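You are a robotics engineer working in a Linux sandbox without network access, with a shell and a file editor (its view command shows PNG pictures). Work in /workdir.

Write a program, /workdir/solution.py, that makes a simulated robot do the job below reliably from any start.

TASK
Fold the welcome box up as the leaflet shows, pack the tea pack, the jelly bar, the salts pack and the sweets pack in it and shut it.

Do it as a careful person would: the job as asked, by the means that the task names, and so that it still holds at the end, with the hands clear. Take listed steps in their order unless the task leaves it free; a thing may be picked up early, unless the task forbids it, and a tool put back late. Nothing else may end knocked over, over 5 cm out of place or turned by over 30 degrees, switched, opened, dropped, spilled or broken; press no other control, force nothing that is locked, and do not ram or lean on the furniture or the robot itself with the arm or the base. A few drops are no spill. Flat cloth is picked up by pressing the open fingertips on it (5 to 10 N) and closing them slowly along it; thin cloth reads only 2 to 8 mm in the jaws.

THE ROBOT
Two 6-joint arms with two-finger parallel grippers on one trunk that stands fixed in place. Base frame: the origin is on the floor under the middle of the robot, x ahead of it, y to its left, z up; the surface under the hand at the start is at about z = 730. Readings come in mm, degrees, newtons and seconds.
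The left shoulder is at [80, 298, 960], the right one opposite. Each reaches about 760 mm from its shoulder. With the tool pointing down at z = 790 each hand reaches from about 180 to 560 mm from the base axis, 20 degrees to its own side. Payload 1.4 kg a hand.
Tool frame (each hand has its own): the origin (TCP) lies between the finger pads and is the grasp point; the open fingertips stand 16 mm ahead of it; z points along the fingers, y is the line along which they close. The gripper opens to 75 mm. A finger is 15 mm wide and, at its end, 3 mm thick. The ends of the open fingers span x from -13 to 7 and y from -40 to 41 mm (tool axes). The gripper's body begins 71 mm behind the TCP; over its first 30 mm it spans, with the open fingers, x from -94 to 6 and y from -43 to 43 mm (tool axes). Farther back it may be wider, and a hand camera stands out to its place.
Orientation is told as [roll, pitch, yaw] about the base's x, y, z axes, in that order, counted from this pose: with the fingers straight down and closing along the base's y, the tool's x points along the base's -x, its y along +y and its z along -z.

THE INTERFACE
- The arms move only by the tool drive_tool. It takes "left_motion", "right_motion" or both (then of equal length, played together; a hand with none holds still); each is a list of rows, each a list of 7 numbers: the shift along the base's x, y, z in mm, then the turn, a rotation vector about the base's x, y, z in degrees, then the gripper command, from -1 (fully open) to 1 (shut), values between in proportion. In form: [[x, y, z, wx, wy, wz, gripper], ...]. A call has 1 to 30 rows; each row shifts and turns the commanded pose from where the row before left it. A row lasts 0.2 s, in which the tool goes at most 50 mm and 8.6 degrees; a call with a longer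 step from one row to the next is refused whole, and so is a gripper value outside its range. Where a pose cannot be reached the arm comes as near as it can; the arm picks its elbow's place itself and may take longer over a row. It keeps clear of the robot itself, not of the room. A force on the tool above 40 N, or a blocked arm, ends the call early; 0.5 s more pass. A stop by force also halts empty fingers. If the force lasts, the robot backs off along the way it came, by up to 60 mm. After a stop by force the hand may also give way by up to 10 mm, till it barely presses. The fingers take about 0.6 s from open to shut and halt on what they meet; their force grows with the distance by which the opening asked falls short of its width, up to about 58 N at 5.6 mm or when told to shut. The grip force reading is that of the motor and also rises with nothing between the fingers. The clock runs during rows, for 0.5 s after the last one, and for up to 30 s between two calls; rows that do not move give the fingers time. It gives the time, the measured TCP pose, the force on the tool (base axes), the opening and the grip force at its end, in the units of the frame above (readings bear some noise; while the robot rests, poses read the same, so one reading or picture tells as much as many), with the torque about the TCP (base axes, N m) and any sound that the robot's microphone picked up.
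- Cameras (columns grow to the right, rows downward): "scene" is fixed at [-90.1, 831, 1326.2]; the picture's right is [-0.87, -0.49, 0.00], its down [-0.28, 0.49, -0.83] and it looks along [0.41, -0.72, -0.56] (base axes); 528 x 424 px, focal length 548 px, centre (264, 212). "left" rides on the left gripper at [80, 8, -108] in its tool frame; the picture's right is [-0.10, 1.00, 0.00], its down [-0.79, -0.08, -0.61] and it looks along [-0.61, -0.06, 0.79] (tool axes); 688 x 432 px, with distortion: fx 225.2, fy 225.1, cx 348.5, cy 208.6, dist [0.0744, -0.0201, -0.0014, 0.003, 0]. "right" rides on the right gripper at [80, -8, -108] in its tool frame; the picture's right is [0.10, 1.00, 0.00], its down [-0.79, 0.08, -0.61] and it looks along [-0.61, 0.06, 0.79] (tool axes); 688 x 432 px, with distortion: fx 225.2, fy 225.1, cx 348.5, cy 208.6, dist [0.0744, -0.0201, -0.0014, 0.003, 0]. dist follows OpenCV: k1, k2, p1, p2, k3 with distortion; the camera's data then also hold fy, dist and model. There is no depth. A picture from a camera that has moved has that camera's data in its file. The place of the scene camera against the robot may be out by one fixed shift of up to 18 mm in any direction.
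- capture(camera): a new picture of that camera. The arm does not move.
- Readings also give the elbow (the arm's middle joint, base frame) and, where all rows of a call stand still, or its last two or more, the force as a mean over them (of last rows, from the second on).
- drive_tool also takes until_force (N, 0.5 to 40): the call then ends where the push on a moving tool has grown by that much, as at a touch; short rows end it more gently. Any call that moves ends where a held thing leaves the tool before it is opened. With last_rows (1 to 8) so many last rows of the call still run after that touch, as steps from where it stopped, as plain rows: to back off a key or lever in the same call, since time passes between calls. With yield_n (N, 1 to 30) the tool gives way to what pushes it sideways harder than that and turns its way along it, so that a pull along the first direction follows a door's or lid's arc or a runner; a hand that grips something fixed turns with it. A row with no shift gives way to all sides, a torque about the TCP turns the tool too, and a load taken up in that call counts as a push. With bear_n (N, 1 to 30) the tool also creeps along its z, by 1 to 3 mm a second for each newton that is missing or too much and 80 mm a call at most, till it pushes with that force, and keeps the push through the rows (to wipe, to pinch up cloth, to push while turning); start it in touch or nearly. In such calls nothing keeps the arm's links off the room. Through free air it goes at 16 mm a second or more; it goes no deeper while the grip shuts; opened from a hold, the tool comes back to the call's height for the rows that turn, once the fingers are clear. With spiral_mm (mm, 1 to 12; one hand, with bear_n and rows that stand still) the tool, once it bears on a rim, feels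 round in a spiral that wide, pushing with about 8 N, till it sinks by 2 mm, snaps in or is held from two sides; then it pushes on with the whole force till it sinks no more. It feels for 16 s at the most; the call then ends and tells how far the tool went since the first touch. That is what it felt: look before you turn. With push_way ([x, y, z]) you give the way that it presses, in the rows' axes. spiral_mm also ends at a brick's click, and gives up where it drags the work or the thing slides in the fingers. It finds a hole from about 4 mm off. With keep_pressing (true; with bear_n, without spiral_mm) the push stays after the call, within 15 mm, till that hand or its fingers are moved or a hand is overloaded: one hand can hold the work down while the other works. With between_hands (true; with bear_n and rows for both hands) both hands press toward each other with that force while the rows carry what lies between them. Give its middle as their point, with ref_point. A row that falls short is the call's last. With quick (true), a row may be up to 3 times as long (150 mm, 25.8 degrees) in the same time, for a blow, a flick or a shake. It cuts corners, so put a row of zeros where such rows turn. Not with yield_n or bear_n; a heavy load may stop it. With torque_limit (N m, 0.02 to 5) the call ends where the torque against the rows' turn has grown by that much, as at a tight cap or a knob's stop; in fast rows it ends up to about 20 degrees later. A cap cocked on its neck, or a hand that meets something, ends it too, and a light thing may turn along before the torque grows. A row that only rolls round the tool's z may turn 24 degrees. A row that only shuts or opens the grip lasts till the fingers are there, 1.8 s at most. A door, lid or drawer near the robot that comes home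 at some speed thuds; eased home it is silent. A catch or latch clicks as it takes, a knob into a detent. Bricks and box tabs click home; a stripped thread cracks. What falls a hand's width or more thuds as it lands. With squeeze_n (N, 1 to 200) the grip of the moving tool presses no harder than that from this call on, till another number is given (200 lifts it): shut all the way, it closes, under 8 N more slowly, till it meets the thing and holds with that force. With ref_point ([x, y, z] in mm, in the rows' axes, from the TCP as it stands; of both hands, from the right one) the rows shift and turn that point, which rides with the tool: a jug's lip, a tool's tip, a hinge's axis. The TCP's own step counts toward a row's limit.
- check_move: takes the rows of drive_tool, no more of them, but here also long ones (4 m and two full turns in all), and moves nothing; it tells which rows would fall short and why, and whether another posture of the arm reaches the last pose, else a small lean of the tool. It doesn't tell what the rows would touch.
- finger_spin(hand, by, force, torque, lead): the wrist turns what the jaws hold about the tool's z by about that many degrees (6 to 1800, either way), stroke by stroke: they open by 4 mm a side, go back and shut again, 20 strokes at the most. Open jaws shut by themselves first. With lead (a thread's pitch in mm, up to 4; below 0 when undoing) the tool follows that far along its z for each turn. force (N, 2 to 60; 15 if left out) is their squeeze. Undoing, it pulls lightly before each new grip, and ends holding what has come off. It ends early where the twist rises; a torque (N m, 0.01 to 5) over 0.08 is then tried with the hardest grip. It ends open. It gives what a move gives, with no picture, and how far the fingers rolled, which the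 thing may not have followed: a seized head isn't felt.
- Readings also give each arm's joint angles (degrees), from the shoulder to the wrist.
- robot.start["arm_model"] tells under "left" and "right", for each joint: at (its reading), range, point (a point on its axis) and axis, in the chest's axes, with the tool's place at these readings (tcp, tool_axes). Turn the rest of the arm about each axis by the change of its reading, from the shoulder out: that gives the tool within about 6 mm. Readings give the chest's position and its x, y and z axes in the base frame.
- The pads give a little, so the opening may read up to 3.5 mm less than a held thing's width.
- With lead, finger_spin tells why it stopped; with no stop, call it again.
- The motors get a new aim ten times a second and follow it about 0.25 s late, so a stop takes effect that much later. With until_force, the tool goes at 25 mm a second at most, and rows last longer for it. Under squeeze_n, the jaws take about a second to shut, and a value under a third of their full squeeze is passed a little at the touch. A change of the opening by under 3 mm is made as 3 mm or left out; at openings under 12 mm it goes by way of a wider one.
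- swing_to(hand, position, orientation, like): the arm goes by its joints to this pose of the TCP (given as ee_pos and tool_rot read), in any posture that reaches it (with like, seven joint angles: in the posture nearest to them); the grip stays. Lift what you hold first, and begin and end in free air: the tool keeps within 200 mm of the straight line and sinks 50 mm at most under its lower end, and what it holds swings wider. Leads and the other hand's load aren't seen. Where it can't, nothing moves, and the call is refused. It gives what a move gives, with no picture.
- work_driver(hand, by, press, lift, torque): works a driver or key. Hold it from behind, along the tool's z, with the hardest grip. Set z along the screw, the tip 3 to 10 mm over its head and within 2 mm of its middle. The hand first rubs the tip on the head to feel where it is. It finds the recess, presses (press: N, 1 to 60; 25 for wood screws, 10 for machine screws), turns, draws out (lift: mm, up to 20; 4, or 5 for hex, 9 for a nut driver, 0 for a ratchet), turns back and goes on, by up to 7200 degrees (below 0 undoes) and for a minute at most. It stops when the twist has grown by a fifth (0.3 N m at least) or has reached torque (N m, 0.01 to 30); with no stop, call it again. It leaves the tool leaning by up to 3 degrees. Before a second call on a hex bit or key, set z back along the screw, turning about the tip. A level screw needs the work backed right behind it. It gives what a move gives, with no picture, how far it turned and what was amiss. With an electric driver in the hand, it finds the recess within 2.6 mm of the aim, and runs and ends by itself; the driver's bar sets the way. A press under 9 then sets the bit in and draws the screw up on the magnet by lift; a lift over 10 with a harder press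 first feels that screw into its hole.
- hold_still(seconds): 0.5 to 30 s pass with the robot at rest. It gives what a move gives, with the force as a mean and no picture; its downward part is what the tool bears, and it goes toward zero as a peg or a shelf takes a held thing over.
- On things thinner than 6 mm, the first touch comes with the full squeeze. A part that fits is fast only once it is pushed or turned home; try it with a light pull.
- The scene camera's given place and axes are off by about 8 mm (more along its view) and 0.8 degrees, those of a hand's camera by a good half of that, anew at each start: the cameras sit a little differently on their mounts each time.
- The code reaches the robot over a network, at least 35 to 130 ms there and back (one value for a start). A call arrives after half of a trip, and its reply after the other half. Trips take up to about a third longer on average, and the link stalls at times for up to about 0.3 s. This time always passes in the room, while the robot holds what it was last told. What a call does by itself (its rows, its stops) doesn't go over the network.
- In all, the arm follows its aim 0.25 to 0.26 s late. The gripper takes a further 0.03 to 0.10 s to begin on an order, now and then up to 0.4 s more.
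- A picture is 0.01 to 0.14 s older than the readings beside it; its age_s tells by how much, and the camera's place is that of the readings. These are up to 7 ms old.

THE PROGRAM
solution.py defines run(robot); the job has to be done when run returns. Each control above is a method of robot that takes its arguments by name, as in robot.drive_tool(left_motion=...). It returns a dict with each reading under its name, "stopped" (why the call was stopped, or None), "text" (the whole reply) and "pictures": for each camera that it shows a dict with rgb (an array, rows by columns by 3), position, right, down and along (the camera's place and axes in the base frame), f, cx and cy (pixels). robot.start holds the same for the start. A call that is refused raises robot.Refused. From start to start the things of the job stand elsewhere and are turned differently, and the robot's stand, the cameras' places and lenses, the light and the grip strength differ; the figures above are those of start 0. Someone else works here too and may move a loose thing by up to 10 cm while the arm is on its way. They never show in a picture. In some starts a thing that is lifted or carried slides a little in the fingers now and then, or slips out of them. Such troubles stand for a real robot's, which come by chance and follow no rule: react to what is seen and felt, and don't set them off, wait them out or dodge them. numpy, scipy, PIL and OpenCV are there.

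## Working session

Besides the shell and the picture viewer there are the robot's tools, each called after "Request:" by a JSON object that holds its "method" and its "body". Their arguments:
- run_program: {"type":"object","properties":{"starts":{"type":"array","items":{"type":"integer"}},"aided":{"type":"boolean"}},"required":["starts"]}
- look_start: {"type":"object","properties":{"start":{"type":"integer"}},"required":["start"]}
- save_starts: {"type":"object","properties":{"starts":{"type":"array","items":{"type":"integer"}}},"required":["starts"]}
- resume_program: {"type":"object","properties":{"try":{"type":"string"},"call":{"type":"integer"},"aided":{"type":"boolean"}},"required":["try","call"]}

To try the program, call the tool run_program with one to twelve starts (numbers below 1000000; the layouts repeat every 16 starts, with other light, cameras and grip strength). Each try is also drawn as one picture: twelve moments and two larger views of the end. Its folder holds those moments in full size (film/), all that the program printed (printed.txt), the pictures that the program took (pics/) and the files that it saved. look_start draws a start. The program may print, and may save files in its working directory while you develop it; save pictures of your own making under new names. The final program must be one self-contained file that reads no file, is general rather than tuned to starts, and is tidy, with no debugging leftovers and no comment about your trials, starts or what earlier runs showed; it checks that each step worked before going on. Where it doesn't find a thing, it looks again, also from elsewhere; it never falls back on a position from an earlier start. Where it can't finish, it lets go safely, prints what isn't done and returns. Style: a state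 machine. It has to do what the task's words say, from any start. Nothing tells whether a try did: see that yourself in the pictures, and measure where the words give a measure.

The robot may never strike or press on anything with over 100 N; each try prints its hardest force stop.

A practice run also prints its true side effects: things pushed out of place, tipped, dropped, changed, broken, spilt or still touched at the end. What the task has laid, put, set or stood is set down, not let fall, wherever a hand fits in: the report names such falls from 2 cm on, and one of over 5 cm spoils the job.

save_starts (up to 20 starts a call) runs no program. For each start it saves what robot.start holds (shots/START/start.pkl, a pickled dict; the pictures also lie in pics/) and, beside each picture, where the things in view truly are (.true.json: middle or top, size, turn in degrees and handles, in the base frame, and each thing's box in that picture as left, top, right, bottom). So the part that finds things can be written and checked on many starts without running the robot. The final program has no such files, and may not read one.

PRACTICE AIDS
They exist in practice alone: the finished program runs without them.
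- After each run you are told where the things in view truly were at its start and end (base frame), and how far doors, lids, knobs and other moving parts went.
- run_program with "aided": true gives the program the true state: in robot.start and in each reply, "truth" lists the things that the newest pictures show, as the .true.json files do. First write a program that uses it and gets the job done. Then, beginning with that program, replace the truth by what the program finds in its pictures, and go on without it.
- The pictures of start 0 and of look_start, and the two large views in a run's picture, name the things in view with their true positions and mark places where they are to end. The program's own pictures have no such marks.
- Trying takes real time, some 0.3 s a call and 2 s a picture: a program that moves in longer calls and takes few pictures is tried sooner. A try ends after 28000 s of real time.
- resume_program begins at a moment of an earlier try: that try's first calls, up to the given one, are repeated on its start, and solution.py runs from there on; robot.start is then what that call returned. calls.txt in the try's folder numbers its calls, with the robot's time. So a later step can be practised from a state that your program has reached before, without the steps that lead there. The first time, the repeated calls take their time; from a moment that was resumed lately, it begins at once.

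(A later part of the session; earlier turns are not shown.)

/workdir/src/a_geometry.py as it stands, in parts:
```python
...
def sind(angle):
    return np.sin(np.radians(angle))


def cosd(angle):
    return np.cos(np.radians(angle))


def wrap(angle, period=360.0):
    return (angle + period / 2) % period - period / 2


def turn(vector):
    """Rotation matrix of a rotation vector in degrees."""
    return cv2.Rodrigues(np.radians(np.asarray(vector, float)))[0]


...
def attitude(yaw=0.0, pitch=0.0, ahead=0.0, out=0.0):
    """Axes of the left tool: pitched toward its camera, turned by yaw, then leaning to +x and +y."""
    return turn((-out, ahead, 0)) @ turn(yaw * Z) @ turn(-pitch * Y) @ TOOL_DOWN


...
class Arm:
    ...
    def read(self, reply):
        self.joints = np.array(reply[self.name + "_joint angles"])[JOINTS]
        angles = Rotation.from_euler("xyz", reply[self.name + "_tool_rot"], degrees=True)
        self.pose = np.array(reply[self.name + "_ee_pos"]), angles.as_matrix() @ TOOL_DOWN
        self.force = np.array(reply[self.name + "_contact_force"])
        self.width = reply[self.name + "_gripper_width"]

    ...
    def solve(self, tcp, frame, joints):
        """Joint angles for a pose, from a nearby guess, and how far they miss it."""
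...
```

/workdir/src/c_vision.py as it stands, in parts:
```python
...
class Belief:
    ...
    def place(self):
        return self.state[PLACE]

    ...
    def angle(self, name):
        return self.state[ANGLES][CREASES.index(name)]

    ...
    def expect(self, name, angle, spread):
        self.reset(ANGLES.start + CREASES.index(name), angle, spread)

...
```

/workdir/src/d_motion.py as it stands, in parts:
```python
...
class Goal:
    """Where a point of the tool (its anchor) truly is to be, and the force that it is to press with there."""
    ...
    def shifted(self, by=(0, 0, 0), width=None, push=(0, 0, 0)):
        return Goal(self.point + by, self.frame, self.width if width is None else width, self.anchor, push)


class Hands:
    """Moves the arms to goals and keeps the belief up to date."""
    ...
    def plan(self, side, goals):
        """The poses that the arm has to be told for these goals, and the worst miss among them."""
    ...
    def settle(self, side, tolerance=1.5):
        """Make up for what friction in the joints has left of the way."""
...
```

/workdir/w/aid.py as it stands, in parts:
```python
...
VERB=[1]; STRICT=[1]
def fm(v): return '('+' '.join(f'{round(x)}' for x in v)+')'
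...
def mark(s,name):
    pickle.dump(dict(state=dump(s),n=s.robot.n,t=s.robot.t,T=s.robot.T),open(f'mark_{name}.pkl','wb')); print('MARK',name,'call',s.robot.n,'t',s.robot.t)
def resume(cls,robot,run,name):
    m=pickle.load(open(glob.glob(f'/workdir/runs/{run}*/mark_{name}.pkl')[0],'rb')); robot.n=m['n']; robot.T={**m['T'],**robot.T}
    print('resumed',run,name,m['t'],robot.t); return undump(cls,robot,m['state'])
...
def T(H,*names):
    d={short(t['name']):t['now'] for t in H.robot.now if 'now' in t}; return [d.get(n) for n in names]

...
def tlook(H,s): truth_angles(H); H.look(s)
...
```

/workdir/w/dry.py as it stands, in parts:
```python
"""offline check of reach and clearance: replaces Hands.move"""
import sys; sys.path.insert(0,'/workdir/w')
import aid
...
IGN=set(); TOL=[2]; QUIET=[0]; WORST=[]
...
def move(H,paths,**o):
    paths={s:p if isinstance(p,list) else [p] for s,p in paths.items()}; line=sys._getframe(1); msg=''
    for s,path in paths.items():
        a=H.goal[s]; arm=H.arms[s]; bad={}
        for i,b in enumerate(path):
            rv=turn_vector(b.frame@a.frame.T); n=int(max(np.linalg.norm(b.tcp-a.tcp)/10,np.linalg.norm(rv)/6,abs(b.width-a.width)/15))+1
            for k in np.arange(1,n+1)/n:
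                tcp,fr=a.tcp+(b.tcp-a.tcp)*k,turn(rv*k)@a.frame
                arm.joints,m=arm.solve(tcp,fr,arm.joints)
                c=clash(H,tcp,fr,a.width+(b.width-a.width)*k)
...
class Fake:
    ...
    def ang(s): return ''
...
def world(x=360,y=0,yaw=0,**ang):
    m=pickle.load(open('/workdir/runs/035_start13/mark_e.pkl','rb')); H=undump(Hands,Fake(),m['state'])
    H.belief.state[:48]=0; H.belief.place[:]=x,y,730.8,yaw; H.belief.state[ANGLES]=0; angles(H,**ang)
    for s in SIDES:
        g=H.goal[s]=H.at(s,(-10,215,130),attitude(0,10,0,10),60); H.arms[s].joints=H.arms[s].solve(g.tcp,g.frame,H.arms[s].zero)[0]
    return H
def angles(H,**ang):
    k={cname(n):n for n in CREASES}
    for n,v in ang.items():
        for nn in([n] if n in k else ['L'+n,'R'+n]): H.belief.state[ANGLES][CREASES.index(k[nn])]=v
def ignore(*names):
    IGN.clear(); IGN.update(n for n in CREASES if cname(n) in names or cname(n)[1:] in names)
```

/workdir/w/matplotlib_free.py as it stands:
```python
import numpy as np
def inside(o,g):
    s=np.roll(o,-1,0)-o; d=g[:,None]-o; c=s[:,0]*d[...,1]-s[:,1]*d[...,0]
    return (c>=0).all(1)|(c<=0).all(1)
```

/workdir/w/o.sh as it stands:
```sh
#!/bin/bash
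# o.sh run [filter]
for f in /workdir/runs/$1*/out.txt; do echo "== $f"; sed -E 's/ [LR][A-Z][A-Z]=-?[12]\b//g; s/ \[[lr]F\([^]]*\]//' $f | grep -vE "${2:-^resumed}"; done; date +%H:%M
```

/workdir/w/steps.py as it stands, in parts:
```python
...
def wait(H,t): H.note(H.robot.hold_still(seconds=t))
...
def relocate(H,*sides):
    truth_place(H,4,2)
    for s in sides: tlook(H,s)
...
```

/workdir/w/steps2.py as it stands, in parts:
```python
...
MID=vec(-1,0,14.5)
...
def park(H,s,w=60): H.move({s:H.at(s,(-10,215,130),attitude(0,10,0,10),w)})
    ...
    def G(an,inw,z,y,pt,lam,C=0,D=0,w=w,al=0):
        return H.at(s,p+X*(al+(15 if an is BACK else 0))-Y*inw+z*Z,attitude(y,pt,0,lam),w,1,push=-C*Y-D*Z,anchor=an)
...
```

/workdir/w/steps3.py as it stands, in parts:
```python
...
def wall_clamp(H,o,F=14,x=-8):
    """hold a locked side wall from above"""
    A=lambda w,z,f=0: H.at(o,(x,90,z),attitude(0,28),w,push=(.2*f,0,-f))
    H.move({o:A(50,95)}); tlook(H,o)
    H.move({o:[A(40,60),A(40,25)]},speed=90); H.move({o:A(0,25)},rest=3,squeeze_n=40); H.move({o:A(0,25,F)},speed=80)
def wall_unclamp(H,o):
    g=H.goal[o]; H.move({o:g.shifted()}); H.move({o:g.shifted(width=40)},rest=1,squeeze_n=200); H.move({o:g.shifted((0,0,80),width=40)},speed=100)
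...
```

```bash
cd /workdir; w/o.sh 064 | sed -E 's/ (RBE|RFE|ROW|RIW|RWT|RLW)[=~]-?[0-9]+//g' | cut -c1-170
```

```text
== /workdir/runs/064_start13/out.txt
210  look l 158/224 d (0 2 0) P (376 2 731 -7) FW~86 BW~89 LID~-2 LFE~81 LBE~82 LOW~10 | B(376 7 0)-8 LFE=81 LBE=81
211  look r 179/225 d (0 3 0) P (376 1 731 -7) FW~86 BW~89 LFE~81 LBE~81 LOW~10 | B(376 7 0)-8 LFE=81 LBE=81
212 l(-12 217 121) e(-2 2 1) F(-1 0 -2) w70.1 B(376 7 0)-8 FW=87
213 r(-8 90 97) e(0 0 2) F(0 1 1) w49.9 B(376 7 0)-8 FW=87
214  look r 176/245 d (0 -1 0) P (376 1 731 -7) FW~87 BW~89 LFE~81 LBE~81 LOW~10 | B(376 7 0)-8 FW=87
215 r(-9 90 25) e(-1 0 0) F(0 0 0) w40.1 B(376 7 0)-8 FW=87 BW=88
216 r(-10 91 25) e(-2 0 0) F(1 -1 0) w5.8 B(375 3 0)-7 FW=87 BW=88
217 r(-9 92 24) e(-1 -2 -1) F(-2 -1 14) w5.8 B(375 3 0)-7 FW=87 BW=88
218 l(-14 227 28) e(1 2 3) F(0 1 -1) w70.1 B(375 3 0)-7 FW=87 BW=88
219 l(-17 166 5) e(-2 1 -2) F(0 1 0) w70.1 B(376 3 0)-7 LOW=16 LFE=81 LBE=81
220 l(-15 100 47) e(0 -3 0) F(1 0 -2) w70.3 B(376 3 2)-7/1 LOW=83 LFE=89 LBE=89
221 l(-17 197 23) e(-1 2 1) F(-1 0 -2) w70.1 B(376 3 1)-7 LOW=39 LFE=83 FW=87
222  look l 159/257 d (3 -3 3) P (375 1 731 -7) FW~87 BW~89 LFE~83 LBE~81 LOW~39 | B(376 3 1)-7 LOW=39 LFE=83 FW=87
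rest B(376 3 1)-7 LOW=39 LFE=83 FW=87
MARK lr call 222 t 401.5
223 l(-11 216 90) e(-1 2 0) F(-1 0 1) w70.1 B(376 3 1)-7 FW=87 BW=88
224  look l 263/333 d (2 -2 2) P (375 1 731 -6) FW~87 BW~88 LFE~83 LBE~81 LOW~39 | B(376 3 1)-7 FW=87 BW=88
225 l(0 202 45) e(0 2 1) F(1 0 0) B(376 3 0)-7 FW=87 LOW=38
226 l(0 180 42) e(0 3 -2) F(1 1 0) B(376 3 0)-7 LOW=38 FW=87 LBE=83
227 l(-19 117 87) e(-3 1 -1) F(0 0 -1) w39.6 B(376 3 1)-7/1 LWT=3 LOW=75 LFE=88
228 l(-20 72 80) e(-5 2 -3) F(0 2 1) w42.5 B(376 3 1)-7/1 LWT=35 LIW=13 LFE=90 LOW=90 LBE=90
229 l(-20 69 73) e(-5 3 -3) F(0 2 0) w38.4 B(376 3 0)-7 LWT=50 LIW=12 LFE=90 LOW=90 LBE=90
230 l(-20 64 63) e(-5 4 -4) F(0 1 2) w41.5 B(376 3 0)-7 LWT=71 LIW=12 LFE=90 LOW=90 LBE=90
231 l(-21 64 52) e(-5 5 -5) F(0 0 2) w41.5 B(376 3 0)-7 LWT=92 LFE=90 LOW=90 LIW=11 LBE=90
232 l(-21 68 45) e(-5 7 -4) F(0 -1 3) w38.6 B(376 3 0)-7 LWT=101 LFE=89 LOW=89 LIW=18 LBE=89
233 l(-20 72 40) e(-4 8 -3) F(0 0 2) w31.7 B(376 3 0)-7 LWT=101 LFE=89 LOW=89 LIW=34 LBE=90
234 l(-19 79 34) e(-3 9 -3) F(-1 -1 2) w24.2 B(376 3 0)-7 LWT=101 LFE=89 LOW=89 LIW=53 LBE=90
235 l(-18 82 32) e(-3 5 0) F(0 0 2) w17.3 B(376 3 0)-7 LWT=101 LFE=89 LOW=89 LIW=62 LBE=90
236 l(-18 84 32) e(-3 1 2) F(0 0 2) w13.0 B(376 3 0)-7 LWT=93 LFE=90 LIW=72 LOW=90 LBE=90
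237 l(-18 89 32) e(-3 -1 4) F(-2 1 4) w12.5 B(376 3 0)-7 LWT=92 LFE=90 LIW=74 LOW=90 LBE=90
pinched B(376 3 0)-7 LWT=92 LFE=90 LIW=74 LOW=90 LBE=90
MARK p call 237 t 423.6
238 l(-18 89 32) e(-3 -1 4) F(-1 1 3) w12.5 B(376 3 0)-7 LWT=92 LFE=90 LIW=74 LOW=90 LBE=90
239 l(-19 89 30) e(-4 -1 2) F(-3 0 15) w12.5 B(376 3 0)-7 LWT=92 LFE=90 LIW=74 LOW=90 LBE=90
240 l(-18 89 25) e(-3 -1 7) F(-8 2 25) w13.7 B(376 3 0)-7 LWT=93 LFE=90 LIW=73 LOW=90 LBE=90
241 l(-16 88 28) e(-1 -2 3) F(0 0 2) w13.2 B(376 3 0)-7 LWT=92 LFE=90 LIW=74 LOW=90 LBE=90
242 l(-16 89 28) e(-1 -2 3) F(-2 0 3) w13.4 B(376 3 0)-7 LWT=92 LFE=90 LIW=74 LOW=90 LBE=90
243 l(-16 89 28) e(-1 -1 0) F(0 0 1) w13.2 B(376 3 0)-7 LWT=92 LFE=90 LIW=74 LOW=90 LBE=90
244 l(-16 89 28) e(-2 -2 0) F(-1 0 0) w12.5 B(376 3 0)-7 LWT=87 LIW=80 LFE=90 LOW=90 LBE=90
245 l(-18 89 26) e(-4 -1 -2) F(-4 0 19) w12.0 B(376 3 0)-7 LWT=86 LIW=82 LFE=90 LOW=90 LBE=90
246 l(-21 89 19) e(-6 -1 1) F(-6 1 30) w12.5 B(376 3 0)-7 LIW=83 LFE=90 LOW=90 LWT=85 LBE=90
247 l(-16 89 26) e(-1 -2 6) F(-4 2 8) w12.2 B(376 3 0)-7 LIW=84 LOW=90 LFE=90 LWT=84 LBE=90
248 l(-15 90 20) e(0 -1 1) F(0 -1 1) w12.0 B(377 2 0)-7 LIW=96 LOW=89 LFE=89 LWT=78 LBE=89
249 l(-16 90 23) e(-1 -1 -5) F(0 -1 0) w12.0 B(377 2 0)-7 LIW=96 LOW=89 LFE=89 LWT=78 LBE=89
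250 l(-16 90 25) e(-1 -1 -3) F(1 -1 0) w6.0 B(377 2 1)-7 LIW=106 LOW=90 LFE=90 LWT=74 LBE=90
251 l(-18 92 20) e(-3 1 -8) F(-4 -1 20) w5.8 B(377 2 0)-7 LIW=106 LOW=90 LFE=90 LWT=75 LBE=90
252 l(-22 92 12) e(-7 3 -6) F(-8 1 34) w6.0 B(377 2 0)-7 LIW=90 LOW=90 LFE=90 LWT=90 LBE=90 heard: click, click heard
253 l(-15 91 20) e(0 1 8) F(-5 2 12) w6.0 B(377 2 0)-7 LIW=89 LOW=90 LFE=90 LWT=92 LBE=90
254 l(-16 92 11) e(-1 2 -1) F(0 1 0) w40.3 B(377 2 0)-7 LFE=90 LOW=90 LIW=89 LWT=92 LBE=90
255 l(-16 92 98) e(-1 2 -2) F(0 1 0) w40.3 B(377 2 0)-7 LWT=92 LIW=89 LOW=90 LFE=90
256  look l 171/260 d (-3 -1 -2) P (375 1 731 -6) FW~87 BW~88 LFE~90 LBE~82 LOW~89 LWT~92 LIW~89 | B(377 2 0)-7 LWT=92 LIW=89 LOW=90 LFE=90
rest B(377 2 0)-7 LWT=92 LIW=89 LOW=90 LFE=90
257 r(-7 91 24) e(0 -1 -1) F(0 0 1) w5.8 B(377 2 0)-7 LWT=92 LIW=89 LOW=90 LFE=90
258 r(-7 89 24) e(0 0 -1) F(0 0 0) w39.8 B(377 2 0)-7 LWT=92 LIW=89 LOW=90 LFE=90
259 r(-8 90 102) e(-1 0 -3) F(0 0 0) w39.8 B(377 2 0)-7 LWT=92 LIW=89 LOW=90 LFE=90
260  look l 205/288 d (0 0 0) P (376 1 731 -6) FW~87 BW~88 LFE~90 LBE~82 LOW~89 LWT~92 LIW~89 | B(377 2 0)-7 LWT=92 LIW=89 LOW=90 LFE=90
261  look r 194/251 d (-1 2 -1) P (376 0 731 -6) FW~87 BW~88 LFE~89 LBE~82 LOW~90 LWT~92 LIW~89 | B(377 2 0)-7 LWT=92 LIW=89 LOW=90 LFE=90
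MARK tray call 261 t 453.3
14:46
```

```bash
cd /workdir; cat >> w/steps3.py <<'E'
# name: hand, width gripped, spot in the carton (x,y mirrored), grip offset along x, pitch, lean
PACK={'jelly bar':(LEFT,30,(4,9.5),0,30,0),'tea pack':(LEFT,42,(4,52),0,30,-6),'sweets pack':(RIGHT,56,(-19,43),8,24,-3),'salts pack':(RIGHT,62,(25,43),-8,35,-6)}
PAD=vec(-1,0,11)
def pack_goal(H,name,z,w,dx=0):
    s,_,(x,y),off,pitch,lean=PACK[name]; return H.at(s,(x+off+dx,y,z),attitude(0,pitch,0,lean),w,anchor=PAD)
def put_pack(H,name):
    s,w,_,off,pitch,lean=PACK[name]; t=H.robot.T[name]; b=H.robot.T['welcome box']
    c=vec(*t['centre'][:2],739)+(H.belief.place[:3]-b['centre'])*(1,1,0); y=t['yaw']+(90 if w>50 else 0); y=wrap(y+s*35,180)-s*35
    R=attitude(y,pitch); c=c+off*turn(y*Z)[:,0]; A=lambda z,w: Goal(c+z*Z,R,w,PAD); wo=min(75,w+24)
    print(name,'yaw',y,H.plan(s,[A(60,wo),A(0,wo)])[1])
    H.move({s:[H.at(s,(-15,200,120),attitude(0,25),wo),A(100,wo),A(30,wo)]}); H.settle(s); H.move({s:A(0,wo)},speed=80); H.settle(s)
    H.move({s:A(0,0)},rest=3,squeeze_n=10); w=H.arms[s].width
    H.move({s:[A(95,0),H.at(s,(-15,190,105),attitude(0,pitch),0,anchor=PAD),pack_goal(H,name,100,0,-10)]}); tlook(H,s)
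    H.move({s:[pack_goal(H,name,75,0),pack_goal(H,name,32,0)]},speed=100); H.settle(s,1); H.move({s:pack_goal(H,name,11,0)},speed=50)
    H.move({s:pack_goal(H,name,11,w+7)},rest=2); H.move({s:[pack_goal(H,name,100,w+7,-10)]},speed=100); tlook(H,s)
    t=H.robot.T[name]; b=H.robot.T['welcome box']; print(name,'at',fm((np.array(t['centre'])-b['centre'])@turn((b['yaw']+90)*Z)),t['yaw']-b['yaw']-90,t.get('tilt'))
    H.move({s:H.at(s,(-15,215,130),attitude(0,25),60)},squeeze_n=200)
def lid_frame(H):
    """point(u,y,v): u along the lid from its hinge, v out of its inner face; carton frame"""
    a=H.belief.angle('back'); p=a+H.belief.angle('lid')
    return vec(56+57*cosd(a),0,.8+57*sind(a)),vec(cosd(p),0,sind(p)),vec(-sind(p),0,cosd(p))
def wing_roll(H,s,top=140,beta=48,u=78,v=30,hold=2):
    o,up,n=lid_frame(H); w0=H.belief.angle(('wing',s))
    def A(e,w=0,back=0):
        eh=Y*cosd(e)+n*sind(e); z=-(cosd(beta)*up+sind(beta)*eh); x=cosd(beta)*eh-sind(beta)*up
        return H.at(s,o+85*Y+u*up+v*eh-back*z,np.array([x,np.cross(z,x),z]).T,w,anchor=MID)
    H.move({s:A(w0,50,65)}); tlook(H,s); H.move({s:A(w0,50)},speed=80); H.move({s:[A(w0,w) for w in(25,0)]},rest=1)
    for ee in np.array_split(np.linspace(w0,top,9)[1:],2): H.move({s:[A(e) for e in ee]})
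    wait(H,hold); print('peak',H.robot.ang())
    H.move({s:[A(e) for e in np.linspace(top,top*.54,4)]}); H.move({s:[A(top*.54,24),A(top*.54,24,60)]}); tlook(H,s)
def wing_flat(H,s,u=62,r=36,pitch=55,top=168):
    o,up,n=lid_frame(H); w0=H.belief.angle(('wing',s)); R=attitude(-90,pitch)
    def A(e,f=0,out=0,more=0):
        p=o+85*Y+u*up+r*(Y*cosd(e)+n*sind(e))+1.5*(Y*sind(e)-n*cosd(e)); w=(o+u*up)[0]-p[0]+np.interp(e,[90,130],[14,1])
        return H.at(s,p+out*Y,R,max(w+more,0),-1,push=-f*sind(e)*Y)
    H.move({s:[A(w0,0,70),A(w0,0,15)]},speed=120)
    for ee in np.array_split(np.linspace(w0,top,9),3): H.move({s:[A(e,np.interp(e,[w0,140],[1,4])) for e in ee]},speed=60)
    wait(H,2); print('peak',H.robot.ang())
    H.move({s:[A(e) for e in np.linspace(top,90,4)]+[A(90,0,70)]},speed=90); tlook(H,s)
E
cat > w/t13.py <<'E'
from dry import *; from steps3 import *
TOL[0]=6; H=world(376,1,-6,FW=88,BW=88,FE=90,BE=90,OW=90,WT=90,IW=89); ignore()
for n,(s,w,*_) in PACK.items():
    print(n); H.move({s:[H.at(s,(-15,190,105),attitude(0,30),w,anchor=PAD),pack_goal(H,n,100,w,-10),pack_goal(H,n,75,w),pack_goal(H,n,11,w),pack_goal(H,n,11,w+4)]});H.move({s:[pack_goal(H,n,100,w+4,-10),H.at(s,(-15,215,130),attitude(0,25),60)]})
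for s in SIDES:
    print(s); angles(H,LW=0); ignore('OW','IW','WT'); wall_clamp(H,-s,x=-22); ignore('LW'); wing_roll(H,s); angles(H,LW=80); ignore('LW','LID'); wing_flat(H,s); ignore('OW','IW','WT');wall_unclamp(H,-s); park(H,s); park(H,-s)
E
cd w; python t13.py
```

```text
jelly bar
tea pack
  <module>:4 l: fin/LWT=0@5.0 fin/LIW=0@5.0 fin/LFE=3@5.0 tip/LIW=5@5.0 fin/LOW=5@5.0
  <module>:4 l: tip/LIW=5@0.2 fin/LFE=5@0.1 fin/LWT=2@0.1 fin/LIW=2@0.1
sweets pack
  <module>:4 r: fin/RWT=0@5.0 fin/RIW=0@5.0 fin/RFE=3@5.0 fin/ROW=5@5.0
  <module>:4 r: fin/RFE=5@0.1 fin/RWT=2@0.1 fin/RIW=2@0.1
salts pack
  <module>:4 r: fin/RWT=-1@5.0 fin/RIW=-1@5.0 fin/RFE=3@5.0 fin/ROW=3@5.0 tip/RIW=5@5.0
  <module>:4 r: tip/RIW=4@0.1 fin/RFE=5@0.1 fin/ROW=5@0.1 fin/RWT=0@0.1 fin/RIW=0@0.1 tip/RWT=5@0.3
1
  wall_clamp:9 r: tip/RFE=-1@1.0 fin/RFE=-1@1.0
  wall_clamp:9 r: tip/RFE=-1@1.0 fin/RFE=-1@1.0
  wing_roll:67 l: ARMcam/motor=-47@4.0 ARMbody/motor=-10@4.0 ARMcam/axis=3@4.0
peak 
  wing_roll:69 l: ARMbody/motor=-10@1.0 ARMcam/motor=-47@1.0 ARMcam/axis=3@1.0
  wing_flat:76 l: fin/TF=-1@3.0 web/TF=-2@3.0
  wing_flat:76 l: fin/TF=-2@2.0 web/TF=-3@2.0
peak 
  wing_flat:78 l: fin/TF=-2@1.0 web/TF=-3@2.0
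  wall_unclamp:11 r: tip/RFE=-1@1.0 fin/RFE=-1@1.0 web/RLW=-3@1.0 bod/RLW=-7@1.0
  wall_unclamp:11 r: tip/RFE=6@0.3 fin/RFE=6@0.3 web/RLW=3@0.3 bod/RLW=-7@0.3
  wall_unclamp:11 r: bod/RLW=1@0.1
-1
  wall_clamp:9 l: tip/LFE=-1@1.0 fin/LFE=-1@1.0
  wall_clamp:9 l: tip/LFE=-1@1.0 fin/LFE=-1@1.0
  wing_roll:67 r: ARMcam/motor=-35@4.0 ARMbody/motor=-1@4.0 ARMcam/axis=1@4.0
peak 
  wing_roll:69 r: ARMbody/motor=-1@1.0 ARMcam/motor=-35@1.0 ARMcam/axis=1@1.0
  wing_flat:76 r: fin/TF=-1@3.0 web/TF=-2@3.0
  wing_flat:76 r: fin/TF=-2@2.0 web/TF=-3@2.0
peak 
  wing_flat:78 r: fin/TF=-2@1.0 web/TF=-3@2.0
  wall_unclamp:11 l: tip/LFE=-1@1.0 fin/LFE=-1@1.0 web/LLW=-3@1.0 bod/LLW=-7@1.0
  wall_unclamp:11 l: tip/LFE=6@0.3 fin/LFE=6@0.3 web/LLW=3@0.3 bod/LLW=-7@0.3
  wall_unclamp:11 l: bod/LLW=1@0.1
```

```bash
cd /workdir; cat >> w/steps3.py <<'E'
def wing_roll(H,S,top=104,beta=45,u=78,v=30,hold=2):
    o,up,n=lid_frame(H); w0={s:H.belief.angle(('wing',s)) for s in S}
    def A(s,e,w=0,back=0,f=0):
        eh=Y*cosd(e)+n*sind(e); z=-(cosd(beta)*up+sind(beta)*eh); x=cosd(beta)*eh-sind(beta)*up
        return H.at(s,o+85*Y+u*up+v*eh-back*z,np.array([x,np.cross(z,x),z]).T,w,anchor=MID,push=-f*Z)
    H.move({s:A(s,w0[s],50,65) for s in S})
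    for s in S: tlook(H,s)
    H.move({s:A(s,w0[s],50) for s in S},speed=80); H.move({s:[A(s,w0[s],w) for w in(25,0)] for s in S},rest=1,squeeze_n=30)
    for ee in np.array_split(np.linspace(10,top,8),2): H.move({s:[A(s,e,f=1) for e in ee] for s in S})
    wait(H,hold); print('peak',H.robot.ang())
    H.move({s:[A(s,e) for e in np.linspace(top,top*.54,4)] for s in S}); H.move({s:[A(s,top*.54,24),A(s,top*.54,24,60)] for s in S},squeeze_n=200)
    for s in S: tlook(H,s)
def wing_flat(H,S,u=58,r=36,pitch=60,top=168):
    o,up,n=lid_frame(H); w0=np.mean([H.belief.angle(('wing',s)) for s in S]); R=attitude(-90,pitch)
    def A(s,e,f=0,out=0,more=0):
        p=o+85*Y+u*up+r*(Y*cosd(e)+n*sind(e))+1.5*(Y*sind(e)-n*cosd(e)); w=(o+u*up)[0]-p[0]+np.interp(e,[90,130],[14,1])
        return H.at(s,p+out*Y,R,max(w+more,0),-1,push=-f*sind(e)*Y)
    H.move({s:[A(s,w0,0,70),A(s,w0,0,15)] for s in S},speed=120)
    for ee in np.array_split(np.linspace(w0,top,9),4): H.move({s:[A(s,e,np.interp(e,[w0,110],[1,4])) for e in ee] for s in S},speed=60)
    wait(H,2); print('peak',H.robot.ang())
    H.move({s:[A(s,e) for e in np.linspace(top,90,4)]+[A(s,90,0,70)] for s in S},speed=90)
    for s in S: tlook(H,s)
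E
cat > w/t13.py <<'E'
from dry import *; from steps3 import *
import dry
mv=dry.move
def move(H,paths,**o):
    if len(paths)==1: return mv(H,paths)
    P={s:p if isinstance(p,list) else [p] for s,p in paths.items()}
    for i in range(len(P[1])):
        for s in P: mv(H,{s:P[s][i]})
Hands.move=move
TOL[0]=6; H=world(376,1,-6,FW=88,BW=88,FE=90,BE=90,OW=90,WT=90,IW=89); ignore('LW')
wing_roll(H,SIDES); angles(H,LW=57); ignore('LW','LID'); wing_flat(H,SIDES)
E
cd w; python t13.py; cd ..
cat > solution.py <<'E'
import sys; sys.path.insert(0,'/workdir/w')
from steps3 import *
@main
def run(robot,st):
    H=resume(Hands,robot,'064_start13','tray'); VERB[0]=0
    for n in PACK: put_pack(H,n)
    relocate(H,LEFT,RIGHT); mark(H,'packed'); VERB[0]=1
    wing_roll(H,SIDES); mark(H,'w1'); wing_flat(H,SIDES); mark(H,'w2')
E
```

```text
  move:8 l: ARMmotor/motor=-1@1.0
  move:8 r: ARMmotor/motor=-35@1.0 ARMmotor/axis=6@1.0
peak 
  move:8 l: ARMmotor/motor=-34@1.0 ARMaxis/motor=4@1.0
  move:8 r: ARMmotor/motor=-36@1.0 ARMmotor/axis=5@1.0
  move:8 l: ARMmotor/motor=-22@0.3
  move:8 l: fin/TF=5@1.0
  move:8 r: fin/TF=5@1.0
  move:8 l: fin/TF=0@1.0 web/TF=1@1.0
  move:8 r: fin/TF=0@1.0 web/TF=1@1.0
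  move:8 l: fin/TF=-1@1.0 web/TF=-2@1.0
  move:8 r: fin/TF=-1@1.0 web/TF=-2@1.0
  move:8 l: fin/TF=-2@1.0 web/TF=-2@1.0
  move:8 r: fin/TF=-2@1.0 web/TF=-2@1.0
  move:8 l: fin/TF=-2@1.0 web/TF=-2@1.0
  move:8 r: fin/TF=-2@1.0 web/TF=-2@1.0
peak 
  move:8 l: fin/TF=-2@1.0 web/TF=-2@1.0
  move:8 r: fin/TF=-2@1.0 web/TF=-2@1.0
  move:8 l: fin/TF=-2@0.5 web/TF=-2@0.5
  move:8 r: fin/TF=-2@0.5 web/TF=-2@0.5
  move:8 l: fin/TF=1@0.5 web/TF=1@0.5
  move:8 r: fin/TF=1@0.5 web/TF=1@0.5
```

```bash
cd /workdir; python - <<'E'
s=open('w/steps3.py').read()
s=s.replace("""    for ee in np.array_split(np.linspace(10,top,8),2): H.move({s:[A(s,e,f=1) for e in ee] for s in S})
    wait(H,hold); print('peak',H.robot.ang())
    H.move({s:[A(s,e) for e in np.linspace(top,top*.54,4)] for s in S}); H.move({s:[A(s,top*.54,24),A(s,top*.54,24,60)] for s in S},squeeze_n=200)""",
"""    lo=top*.54
    def roll(a,b,f=1): H.move({s:[A(s,e,f=f) for e in np.linspace(a[i],b[i],5)[1:]] for i,s in enumerate(S)},rest=3)
    roll((0,0),(50,50)); roll((50,50),(top,50)); roll((top,50),(lo,lo)); roll((lo,lo),(lo-10,top)); roll((lo-10,top),(lo,lo),0)
    H.move({s:[A(s,lo,24),A(s,lo,24,60)] for s in S},squeeze_n=200)""").replace("def wing_roll(H,S,top=104","def wing_roll(H,S,top=120")
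open('w/steps3.py','w').write(s)
E
cd w; python t13.py | grep -v TF=
```

```text
peak 
```

Request:
{"method": "resume_program", "body": {"try": "064_start13", "call": 261, "aided": true}}

```text
start 13: the program ran to its end; ended at 470 s after 8 calls; force stops 0; side effects: welcome jelly is still touched; picture: runs/065_start13/film.png
truly, at the start (base frame, mm): welcome box middle [361.0, -5.0, 731.0], turned -91.0 degrees; tea pack middle [442.0, 287.0, 738.0], turned -10.0 degrees; welcome box inside top [365.0, -6.0, 732.0], turned -91.0 degrees; jelly bar middle [342.0, 247.0, 738.0], turned -78.0 degrees; salts pack middle [350.0, -344.0, 738.0], turned 119.0 degrees; sweets pack middle [513.0, -325.0, 738.0], turned 50.0 degrees; welcome box right wall top middle [358.0, -158.0, 731.0], turned to 0.0 degrees (shut 90.0, open 0.0); welcome box right outer wall middle [359.0, -127.0, 731.0], turned to -0.0 degrees (shut 90.0, open 0.0); welcome box right inner wall middle [358.0, -189.0, 731.0], turned to 0.0 degrees (shut 90.0, open 0.0); welcome box right back ear middle [442.0, -122.0, 731.0], turned to 0.0 degrees (shut 90.0, open 0.0); welcome box right front ear middle [276.0, -120.0, 731.0], turned to -0.0 degrees (shut 90.0, open 0.0); welcome box left front ear middle [280.0, 111.0, 731.0], turned to -0.0 degrees (shut 90.0, open 0.0); welcome box left outer wall middle [363.0, 116.0, 731.0], turned to -0.0 degrees (shut 90.0, open 0.0); welcome box left wall top middle [363.0, 147.0, 731.0], turned to 0.0 degrees (shut 90.0, open 0.0); welcome box left inner wall middle [364.0, 178.0, 731.0], turned to 0.0 degrees (shut 90.0, open 0.0); welcome box back wall middle [445.0, -7.0, 731.0], turned to -0.0 degrees (shut 90.0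, open 0.0)
truly, at the end (base frame, mm): welcome box middle [377.0, 2.0, 731.0], turned -97.0 degrees; tea pack middle [453.0, 377.0, 738.0], turned -11.0 degrees; welcome box inside top [381.0, 2.0, 732.0], turned -97.0 degrees; jelly bar middle [370.0, 82.0, 828.0], turned -8.0 degrees; salts pack middle [350.0, -344.0, 738.0], turned 119.0 degrees; sweets pack middle [513.0, -325.0, 738.0], turned 50.0 degrees; welcome box left wall top middle [389.0, 93.0, 788.0], turned to 91.6 degrees (shut 90.0, open 0.0); welcome box right wall top middle [366.0, -88.0, 788.0], turned to 90.2 degrees (shut 90.0, open 0.0); welcome box right lid wing middle [427.0, -110.0, 845.0], turned to -18.0 degrees (shut 90.0, open 0.0); welcome box left lid wing middle [448.0, 100.0, 845.0], turned to -0.3 degrees (shut 90.0, open 0.0); welcome box left inner wall middle [388.0, 90.0, 760.0], turned to 88.8 degrees (shut 90.0, open 0.0); welcome box left outer wall middle [389.0, 95.0, 760.0], turned to 89.6 degrees (shut 90.0, open 0.0); welcome box left front ear middle [357.0, 97.0, 758.0], turned to 89.5 degrees (shut 90.0, open 0.0); welcome box right inner wall middle [366.0, -85.0, 760.0], turned to 89.0 degrees (shut 90.0, open 0.0); welcome box right outer wall middle [365.0, -91.0, 760.0], turned to 89.5 degrees (shut 90.0, open 0.0); welcome box right front ear middle [334.0, -84.0, 758.0], turned to 89.5 degrees (shut 90.0, open 0.0)
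truly, parts that move: welcome box right wall top turns from 90 (shut) to 0 (open) degrees: 0 at the start, 0 to 91.5 on the way, 90.2 at the end; welcome box right outer wall turns from 90 (shut) to 0 (open) degrees: -0 at the start, -0 to 90.3 on the way, 89.5 at the end; welcome box right inner wall turns from 90 (shut) to 0 (open) degrees: 0 at the start, 0 to 89.8 on the way, 89 at the end; welcome box right back ear turns from 90 (shut) to 0 (open) degrees: 0 at the start, 0 to 89.8 on the way, 89.5 at the end; welcome box right front ear turns from 90 (shut) to 0 (open) degrees: -0 at the start, -0 to 89.8 on the way, 89.5 at the end; welcome box left front ear turns from 90 (shut) to 0 (open) degrees: -0 at the start, -0 to 90.1 on the way, 89.5 at the end; welcome box left outer wall turns from 90 (shut) to 0 (open) degrees: -0 at the start, -0 to 90.4 on the way, 89.6 at the end; welcome box left wall top turns from 90 (shut) to 0 (open) degrees: 0 at the start, 0 to 101.1 on the way, 91.6 at the end
```

```bash
cd /workdir; cat > w/f.sh <<'E'
#!/bin/bash
/workdir/w/o.sh $1 | sed -E "s/ (${2:-[LR](BE|FE|OW|IW|WT)})[=~]-?[0-9]+//g" | cut -c1-${3:-175}
E
chmod +x w/f.sh; w/f.sh 065
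```

```text
== /workdir/runs/065_start13/out.txt
jelly bar yaw -78.0 0.10918477583495949
 !!   row 16 (row 16: the arm would meet the other arm; short by 8.0 mm and 0.0 degrees) off [71, 2]
  at stop [('(-12 78 100)', '(0 1 -1)'), ('(-10 88 101)', '(1 -1 -1)')] B(377 2 0)-7 RLW=-18
  after ['(-1 1 0)', '(0 -1 0)']
Trouble stop ['run:6', 'put_pack:52', 'move:87']
14:59
```

```bash
cd /workdir; sed -i "s/^    for n in PACK/    H.move({s:H.at(s,(-15,215,130),attitude(0,25),60) for s in SIDES})\n    for n in PACK/" solution.py
```

```text
(no output)
```

Request:
{"method": "resume_program", "body": {"try": "064_start13", "call": 261, "aided": true}}

```text
start 13: the program ran to its end; ended at 583 s after 80 calls; force stops 0; side effects: none; picture: runs/066_start13/film.png
truly, at the start (base frame, mm): welcome box middle [361.0, -5.0, 731.0], turned -91.0 degrees; tea pack middle [442.0, 287.0, 738.0], turned -10.0 degrees; welcome box inside top [365.0, -6.0, 732.0], turned -91.0 degrees; jelly bar middle [342.0, 247.0, 738.0], turned -78.0 degrees; salts pack middle [350.0, -344.0, 738.0], turned 119.0 degrees; sweets pack middle [513.0, -325.0, 738.0], turned 50.0 degrees; welcome box right wall top middle [358.0, -158.0, 731.0], turned to 0.0 degrees (shut 90.0, open 0.0); welcome box right outer wall middle [359.0, -127.0, 731.0], turned to -0.0 degrees (shut 90.0, open 0.0); welcome box right inner wall middle [358.0, -189.0, 731.0], turned to 0.0 degrees (shut 90.0, open 0.0); welcome box right back ear middle [442.0, -122.0, 731.0], turned to 0.0 degrees (shut 90.0, open 0.0); welcome box right front ear middle [276.0, -120.0, 731.0], turned to -0.0 degrees (shut 90.0, open 0.0); welcome box left front ear middle [280.0, 111.0, 731.0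], turned to -0.0 degrees (shut 90.0, open 0.0); welcome box left outer wall middle [363.0, 116.0, 731.0], turned to -0.0 degrees (shut 90.0, open 0.0); welcome box left wall top middle [363.0, 147.0, 731.0], turned to 0.0 degrees (shut 90.0, open 0.0); welcome box left inner wall middle [364.0, 178.0, 731.0], turned to 0.0 degrees (shut 90.0, open 0.0); welcome box back wall middle [445.0, -7.0, 731.0], turned to -0.0 degrees (shut 90.0, open 0.0)
truly, at the end (base frame, mm): welcome box middle [373.0, -4.0, 731.0], turned -99.0 degrees; tea pack middle [376.0, 52.0, 740.0], turned -10.0 degrees; welcome box inside top [377.0, -5.0, 732.0], turned -99.0 degrees; jelly bar middle [378.0, 15.0, 740.0], turned -10.0 degrees; salts pack middle [394.0, -48.0, 740.0], turned 83.0 degrees; sweets pack middle [350.0, -41.0, 740.0], turned 81.0 degrees; welcome box right lid wing middle [397.0, -91.0, 845.0], turned to 97.7 degrees (shut 90.0, open 0.0); welcome box left lid wing middle [422.0, 72.0, 845.0], turned to 96.4 degrees (shut 90.0, open 0.0); welcome box right wall top middle [359.0, -94.0, 788.0], turned to 90.2 degrees (shut 90.0, open 0.0); welcome box left wall top middle [387.0, 86.0, 788.0], turned to 91.3 degrees (shut 90.0, open 0.0); welcome box right outer wall middle [359.0, -97.0, 760.0], turned to 89.5 degrees (shut 90.0, open 0.0); welcome box right inner wall middle [359.0, -92.0, 760.0], turned to 89.1 degrees (shut 90.0, open 0.0); welcome box left outer wall middle [387.0, 88.0, 760.0], turned to 89.5 degrees (shut 90.0, open 0.0); welcome box left inner wall middle [386.0, 84.0, 760.0], turned to 88.6 degrees (shut 90.0, open 0.0); welcome box right front ear middle [328.0, -89.0, 758.0], turned to 89.5 degrees (shut 90.0, open 0.0); welcome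 box left front ear middle [355.0, 91.0, 758.0], turned to 89.5 degrees (shut 90.0, open 0.0)
truly, parts that move: welcome box right wall top turns from 90 (shut) to 0 (open) degrees: 0 at the start, 0 to 90.2 on the way, 90.2 at the end; welcome box right outer wall turns from 90 (shut) to 0 (open) degrees: -0 at the start, -0 to 89.5 on the way, 89.5 at the end; welcome box right inner wall turns from 90 (shut) to 0 (open) degrees: 0 at the start, 0 to 89.1 on the way, 89.1 at the end; welcome box right back ear turns from 90 (shut) to 0 (open) degrees: 0 at the start, 0 to 89.5 on the way, 89.5 at the end; welcome box right front ear turns from 90 (shut) to 0 (open) degrees: -0 at the start, -0 to 89.5 on the way, 89.5 at the end; welcome box left front ear turns from 90 (shut) to 0 (open) degrees: -0 at the start, -0 to 89.5 on the way, 89.5 at the end; welcome box left outer wall turns from 90 (shut) to 0 (open) degrees: -0 at the start, -0 to 89.6 on the way, 89.5 at the end; welcome box left wall top turns from 90 (shut) to 0 (open) degrees: 0 at the start, 0 to 91.6 on the way, 91.3 at the end
```

```bash
cd /workdir; w/f.sh 066
```

```text
== /workdir/runs/066_start13/out.txt
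jelly bar yaw -78.0 0.10919471930903053
jelly bar at (-2 10 9) -1.0 0
tea pack yaw -11.0 0.1037480793275702
tea pack at (-7 53 9) -1.0 0
sweets pack yaw -40.0 0.08142205046875131
sweets pack at (-17 -41 9) 90.0 0
salts pack yaw 29.0 0.028889184571271948
salts pack at (27 -40 9) 90.0 0
MARK packed call 319 t 541.7
320 l(59 162 181) e(-1 1 -1) F(0 0 0) w49.0 | r(81 158 180) e(-2 0 -1) F(0 0 0) w49.7 B(372 -4 0)-7 RLW=-18 TF=1
321  look l 402/432 d (1 0 3) P (375 -3 731 -7) FW~90 BW~90 RLW~-18 | B(372 -4 0)-7 RLW=-18 TF=1
322  look r 277/337 d (2 0 3) P (375 -3 731 -7) FW~90 BW~90 RLW~-18 | B(372 -4 0)-7 RLW=-18 TF=1
323 l(59 116 139) e(1 1 3) F(-1 0 1) w49.0 | r(67 113 135) e(-1 1 -1) F(0 0 0) w49.7 B(372 -4 0)-7 RLW=-18 TF=1
324 l(58 116 134) e(-1 1 -1) F(0 0 0) w1.2 | r(66 113 133) e(-1 1 -3) F(0 0 1) w1.2 B(372 -4 0)-7 RLW=-18 TF=1
325 l(32 105 135) e(-3 1 -2) F(-1 0 3) w1.2 | r(33 106 132) e(-3 -1 -4) F(1 0 1) w1.2 B(373 -5 1)-7 RLW=49 LLW=48 TF=1
326 l(32 67 138) e(-1 -3 1) F(0 0 1) w1.2 | r(33 106 131) e(-2 -2 -5) F(0 -1 1) w1.2 B(375 -4 0)-8 RLW=48 LLW=119 TF=1
327 l(31 98 135) e(0 1 -1) F(0 1 2) w1.2 | r(28 100 132) e(-4 -2 -5) F(-1 0 0) w1.2 B(376 -3 0)-9 RLW=62 LLW=66 TF=1
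328 l(32 103 135) e(-2 1 -1) F(0 -1 0) w1.2 | r(32 69 136) e(0 1 0) F(1 0 0) w1.2 B(376 -4 0)-8 RLW=119 LLW=56 TF=1
329 l(32 98 136) e(1 1 -1) F(1 0 1) w1.2 | r(30 100 133) e(-2 -2 -4) F(1 1 0) w1.2 B(377 -3 0)-9 RLW=63 LLW=66 TF=1
330 l(-5 115 182) e(0 0 1) F(1 -1 1) w24.2 | r(-7 115 179) e(-1 1 -2) F(-1 -1 -1) w24.2 B(377 -3 0)-9 RLW=61 LLW=62 TF=1
331  look l 189/263 d (-1 -2 0) P (375 -3 731 -7) FW~90 BW~90 LLW~61 RLW~62 | B(377 -3 0)-9 RLW=61 LLW=62 TF=1
332  look r 171/263 d (-2 1 3) P (376 -3 731 -7) FW~90 BW~90 LLW~62 RLW~62 | B(377 -3 0)-9 RLW=61 LLW=62 TF=1
MARK w1 call 332 t 568.5
333 l(26 120 114) e(1 1 -2) F(0 -1 1) w46.3 | r(23 120 114) e(-3 -1 -2) F(-1 0 0) w45.4 B(377 -3 0)-9 RLW=61 LLW=62
334 l(18 82 118) e(-3 -5 2) F(1 0 0) w49.2 | r(19 83 120) e(-2 4 4) F(0 -1 0) w48.2 B(377 -3 0)-9 LLW=101 RLW=101 TF=1
335 l(22 65 120) e(-2 -6 4) F(0 1 -1) w38.9 | r(19 64 123) e(-3 8 7) F(0 0 0) w39.4 B(377 -4 0)-9 LLW=123 RLW=127 TF=1
336 l(33 55 119) e(-1 -3 3) F(-2 1 0) w24.7 | r(30 54 120) e(-3 4 4) F(-1 -1 0) w24.7 B(376 -5 0)-8 RLW=149 LLW=145 TF=1
337 l(48 50 119) e(0 0 3) F(0 1 1) w9.8 | r(44 49 117) e(-4 2 1) F(-1 0 0) w9.4 B(373 -4 0)-9 RLW=170 LLW=169 TF=1 BW=90
peak B(373 -4 0)-9 RLW=170 LLW=169 TF=1 BW=90
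339 l(20 156 117) e(-1 0 1) F(-1 -1 0) w49.7 | r(17 157 113) e(-3 0 -3) F(0 0 0) w50.2 B(373 -4 0)-9 RLW=98 LLW=96
340  look l 241/357 d (0 -2 0) P (375 -2 731 -7) FW~90 BW~90 TF~2 LLW~96 RLW~98 | B(373 -4 0)-9 RLW=98 LLW=96
341  look r 223/320 d (3 1 3) P (375 -2 731 -7) FW~90 BW~90 TF~2 LLW~96 RLW~97 | B(373 -4 0)-9 RLW=98 LLW=96
MARK w2 call 341 t 582.1
15:04
```

```bash
cd /workdir; cat >> w/steps3.py <<'E'
def lid_axes(H,lid,tuck):
    a=H.belief.angle('back'); o=vec(56+57*cosd(a),0,.8+57*sind(a)); d=lambda t: vec(cosd(a+t),0,sind(a+t))
    return o,d(lid),d(lid+90),d(lid+tuck),d(lid+tuck+90)
def tuck_roll(H,s,top=100,back=-12,beta=44,y=52,v=33,F=8):
    def A(l,t,w=0,away=0,f=0):
        o,up,_,r,_=lid_axes(H,l,t); z=-(cosd(beta)*Y+sind(beta)*r); x=sind(beta)*Y-cosd(beta)*r
        return H.at(s,o+109.6*up+v*r+y*Y-away*z,np.array([x,np.cross(z,x),z]).T,w,anchor=MID,push=-f*up)
    l=H.belief.angle('lid'); H.move({s:A(l,0,50,60)}); tlook(H,s)
    H.move({s:A(l,0,50)},speed=80); H.move({s:[A(l,0,w) for w in(25,0)]},rest=1,squeeze_n=30)
    H.move({s:A(l,0,f=F)},speed=80)
    for kk in np.array_split(np.linspace(0,1,9)[1:],3): H.move({s:[A(back*k,top*k,f=F) for k in kk]},spin=35)
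    wait(H,2); print('peak',H.robot.ang())
    H.move({s:[A(back*k,top*(.54+.46*k),f=F*k) for k in(.66,.33,0)]}); H.move({s:[A(0,top*.54,30),A(0,top*.54,30,60)]},squeeze_n=200); tlook(H,s)
def tuck_goal(H,s,l,t,f=0,perp=0,off=0,r=36,y=14):
    o,up,n,d,m=lid_axes(H,l,t); lean=-np.interp(l+t,[50,120],[8,20])
    return H.at(s,o+109.6*up+r*d+y*Y-(1+off+3*sind(np.clip(l+t-90+lean,0,90)))*m,attitude(-90,15,lean),0,anchor=MID,push=f*m+perp*n)
def lid_goal(H,s,l,u,f=0,off=0,y=22,ahead=10):
    o,up,n,_,_=lid_axes(H,l,0); return H.at(s,o+u*up+y*Y-(1+off)*n,attitude(-90,22,ahead),0,push=f*n)
def shut(H,s):
    o=-s; t0=H.belief.angle('tuck'); l0=H.belief.angle('lid'); G=lambda *a,**k: tuck_goal(H,s,*a,**k)
    H.move({s:[G(l0,t0,off=15).shifted(50*Z+s*80*Y),G(l0,t0,off=15).shifted(20*Z)]}); H.move({s:[G(l0,t0),G(l0,80,3)]},speed=70)
    for ll in np.array_split(np.linspace(l0,56,7)[1:],3): H.move({s:[G(l,80,3,1.3) for l in ll]},speed=70)
    mark(H,'l1'); H.belief.expect('lid',56,5); H.belief.expect('tuck',80,5)
    H.move({o:[lid_goal(H,o,56,35,off=30).shifted(60*Z+o*60*Y),lid_goal(H,o,56,35,off=20)]}); H.move({o:[lid_goal(H,o,56,35),lid_goal(H,o,56,35,5)]},speed=70)
    for l,t,f in((56,95,5),(56,110,6.5),(63,110,6.5),(70,108,6),(76,104,5)): H.move({s:G(l,t,f),o:lid_goal(H,o,l,35,5)},speed=60)
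    H.move({s:[G(76,100),G(76,100,off=25).shifted(10*Z)]},speed=80)
    H.move({o:[lid_goal(H,o,85,35,10),lid_goal(H,o,92,35,16)]},speed=60); wait(H,1); print(H.robot.ang())
    L=lambda f=0,off=0: lid_goal(H,s,92,95,f,off,y=20,ahead=-15)
    H.move({s:[L(0,50).shifted(-30*X),L(0,25)]}); H.move({s:[L(),L(15)]},speed=70,rest=2); print(H.robot.ang())
    H.move({h:[H.goal[h].shifted(),H.goal[h].shifted(70*Z)] for h in SIDES},speed=80); H.move({h:H.at(h,(-10,200,170),attitude(0,15),60) for h in SIDES})
    wait(H,3); tlook(H,s); print('rest',H.robot.ang())
E
cat > w/dry2.py <<'E'
from dry import *
import dry
mv=dry.move
def move(H,paths,**o):
    P={s:p if isinstance(p,list) else [p] for s,p in paths.items()}
    if len(paths)==1 or len(P[1])!=len(P[-1]): return mv(H,paths)
    for i in range(len(P[1])):
        for s in P: mv(H,{s:P[s][i]})
Hands.move=move
E
sed -i "s/line=sys._getframe(1); msg=''/line=sys._getframe(1); line=line.f_back if line.f_code.co_name=='move' else line; msg=''/" w/dry.py
cat > w/t13.py <<'E'
from dry2 import *; from steps3 import *
TOL[0]=6
for s,yaw in((1,-9),(-1,-9),(-1,0)):
  print(s,yaw); H=world(375,-2,yaw,FW=90,BW=90,FE=90,BE=90,OW=90,WT=90,IW=89,LW=97); ignore('TF','LID')
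  tuck_roll(H,s,top=112)
ignore('TF','LID','LW'); angles(H,TF=55); IGN.update(['lid','tuck']); shut(H,-1)
E
cd w; python t13.py | sed -E 's/ [a-z]+\/(TF|LID|[LR]LW)=[-0-9@.]+//g' | grep -v ':$'
```

```text
1 -9
  tuck_roll:112 l: margin3=2@0.3 REACH3=-256@2.0
peak 
  tuck_roll:114 l: REACH3=-189@0.3 margin3=4@1.7
-1 -9
  tuck_roll:112 r: REACH3=-229@1.7 REACH2=-285@2.0
peak 
  tuck_roll:114 r: REACH3=-226@0.3 margin3=0@1.7
-1 0
  tuck_roll:112 r: REACH3=-226@1.7 REACH2=-287@2.0
peak 
  tuck_roll:114 r: REACH3=-223@0.3 margin3=1@1.7
  shut:126 r: ARMbody/body=5@1.0
  shut:126 l: ARMbody/body=5@1.0
  shut:126 r: ARMaxis/axis=6@0.5 ARMaxis/body=6@0.5 ARMbody/axis=6@0.5 ARMbody/body=4@0.5
  shut:126 l: ARMbody/body=6@1.0
  shut:126 r: tip/FW=1@1.0
  shut:126 r: tip/FW=-1@0.5
  shut:127 r: tip/FW=-2@1.0


rest 
```

```bash
cd /workdir/w; cat > t14.py <<'E'
from dry2 import *; from steps3 import *
for x,yaw in((345,0),(375,-9),(375,0),(375,9),(405,0)):
  row=[]
  for beta in(15,25,35,44,55,65):
    H=world(x,0,yaw,FW=90,BW=90); s=-1; arm=H.arms[s]; j=arm.joints; ok=[]
    for th in range(-20,130,5):
        o,up,_,r,_=lid_axes(H,-12,th+12); z=-(cosd(beta)*Y+sind(beta)*r); xx=sind(beta)*Y-cosd(beta)*r
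        g=H.at(s,o+109.6*up+33*r+52*Y,np.array([xx,np.cross(z,xx),z]).T,0,anchor=MID)
        j,m=arm.solve(g.tcp,g.frame,j); mg=np.minimum(j-arm.limits[:,0],arm.limits[:,1]-j)
        if m<1 and mg.min()>4: ok.append(th)
        elif ok: break
    row.append(f'b{beta}:{ok[0] if ok else None}..{ok[-1] if ok else None}/{mg.argmin()}')
  print(x,yaw,*row)
E
python t14.py
```

```text
345 0 b15:-20..70/3 b25:-20..70/3 b35:-20..70/3 b44:-20..75/3 b55:-15..75/3 b65:-10..80/3
375 -9 b15:-20..65/3 b25:-20..70/3 b35:-20..70/3 b44:-20..75/3 b55:-20..75/3 b65:-10..80/3
375 0 b15:-20..70/3 b25:-20..75/3 b35:-20..75/3 b44:-20..75/3 b55:-10..75/3 b65:-5..80/3
375 9 b15:-20..80/3 b25:-15..75/3 b35:-10..75/3 b44:-10..75/3 b55:-5..75/3 b65:0..80/3
405 0 b15:-20..75/3 b25:-20..75/3 b35:-20..75/3 b44:-10..75/3 b55:-5..80/3 b65:0..80/3
```

```bash
cd /workdir; sed -i 's/def tuck_roll(H,s,top=100,back=-12/def tuck_roll(H,s,top=86,back=-18/' w/steps3.py
cat > solution.py <<'E'
import sys; sys.path.insert(0,'/workdir/w')
from steps3 import *
@main
def run(robot,st):
    H=resume(Hands,robot,'066_start13','w2'); VERB[0]=1
    H.move({LEFT:H.at(LEFT,(-10,200,170),attitude(0,15),60),RIGHT:H.at(RIGHT,(20,180,230),attitude(-90,40),50)})
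    tuck_roll(H,RIGHT); tlook(H,LEFT); mark(H,'t'); shut(H,RIGHT)
E
```

```text
(no output)
```

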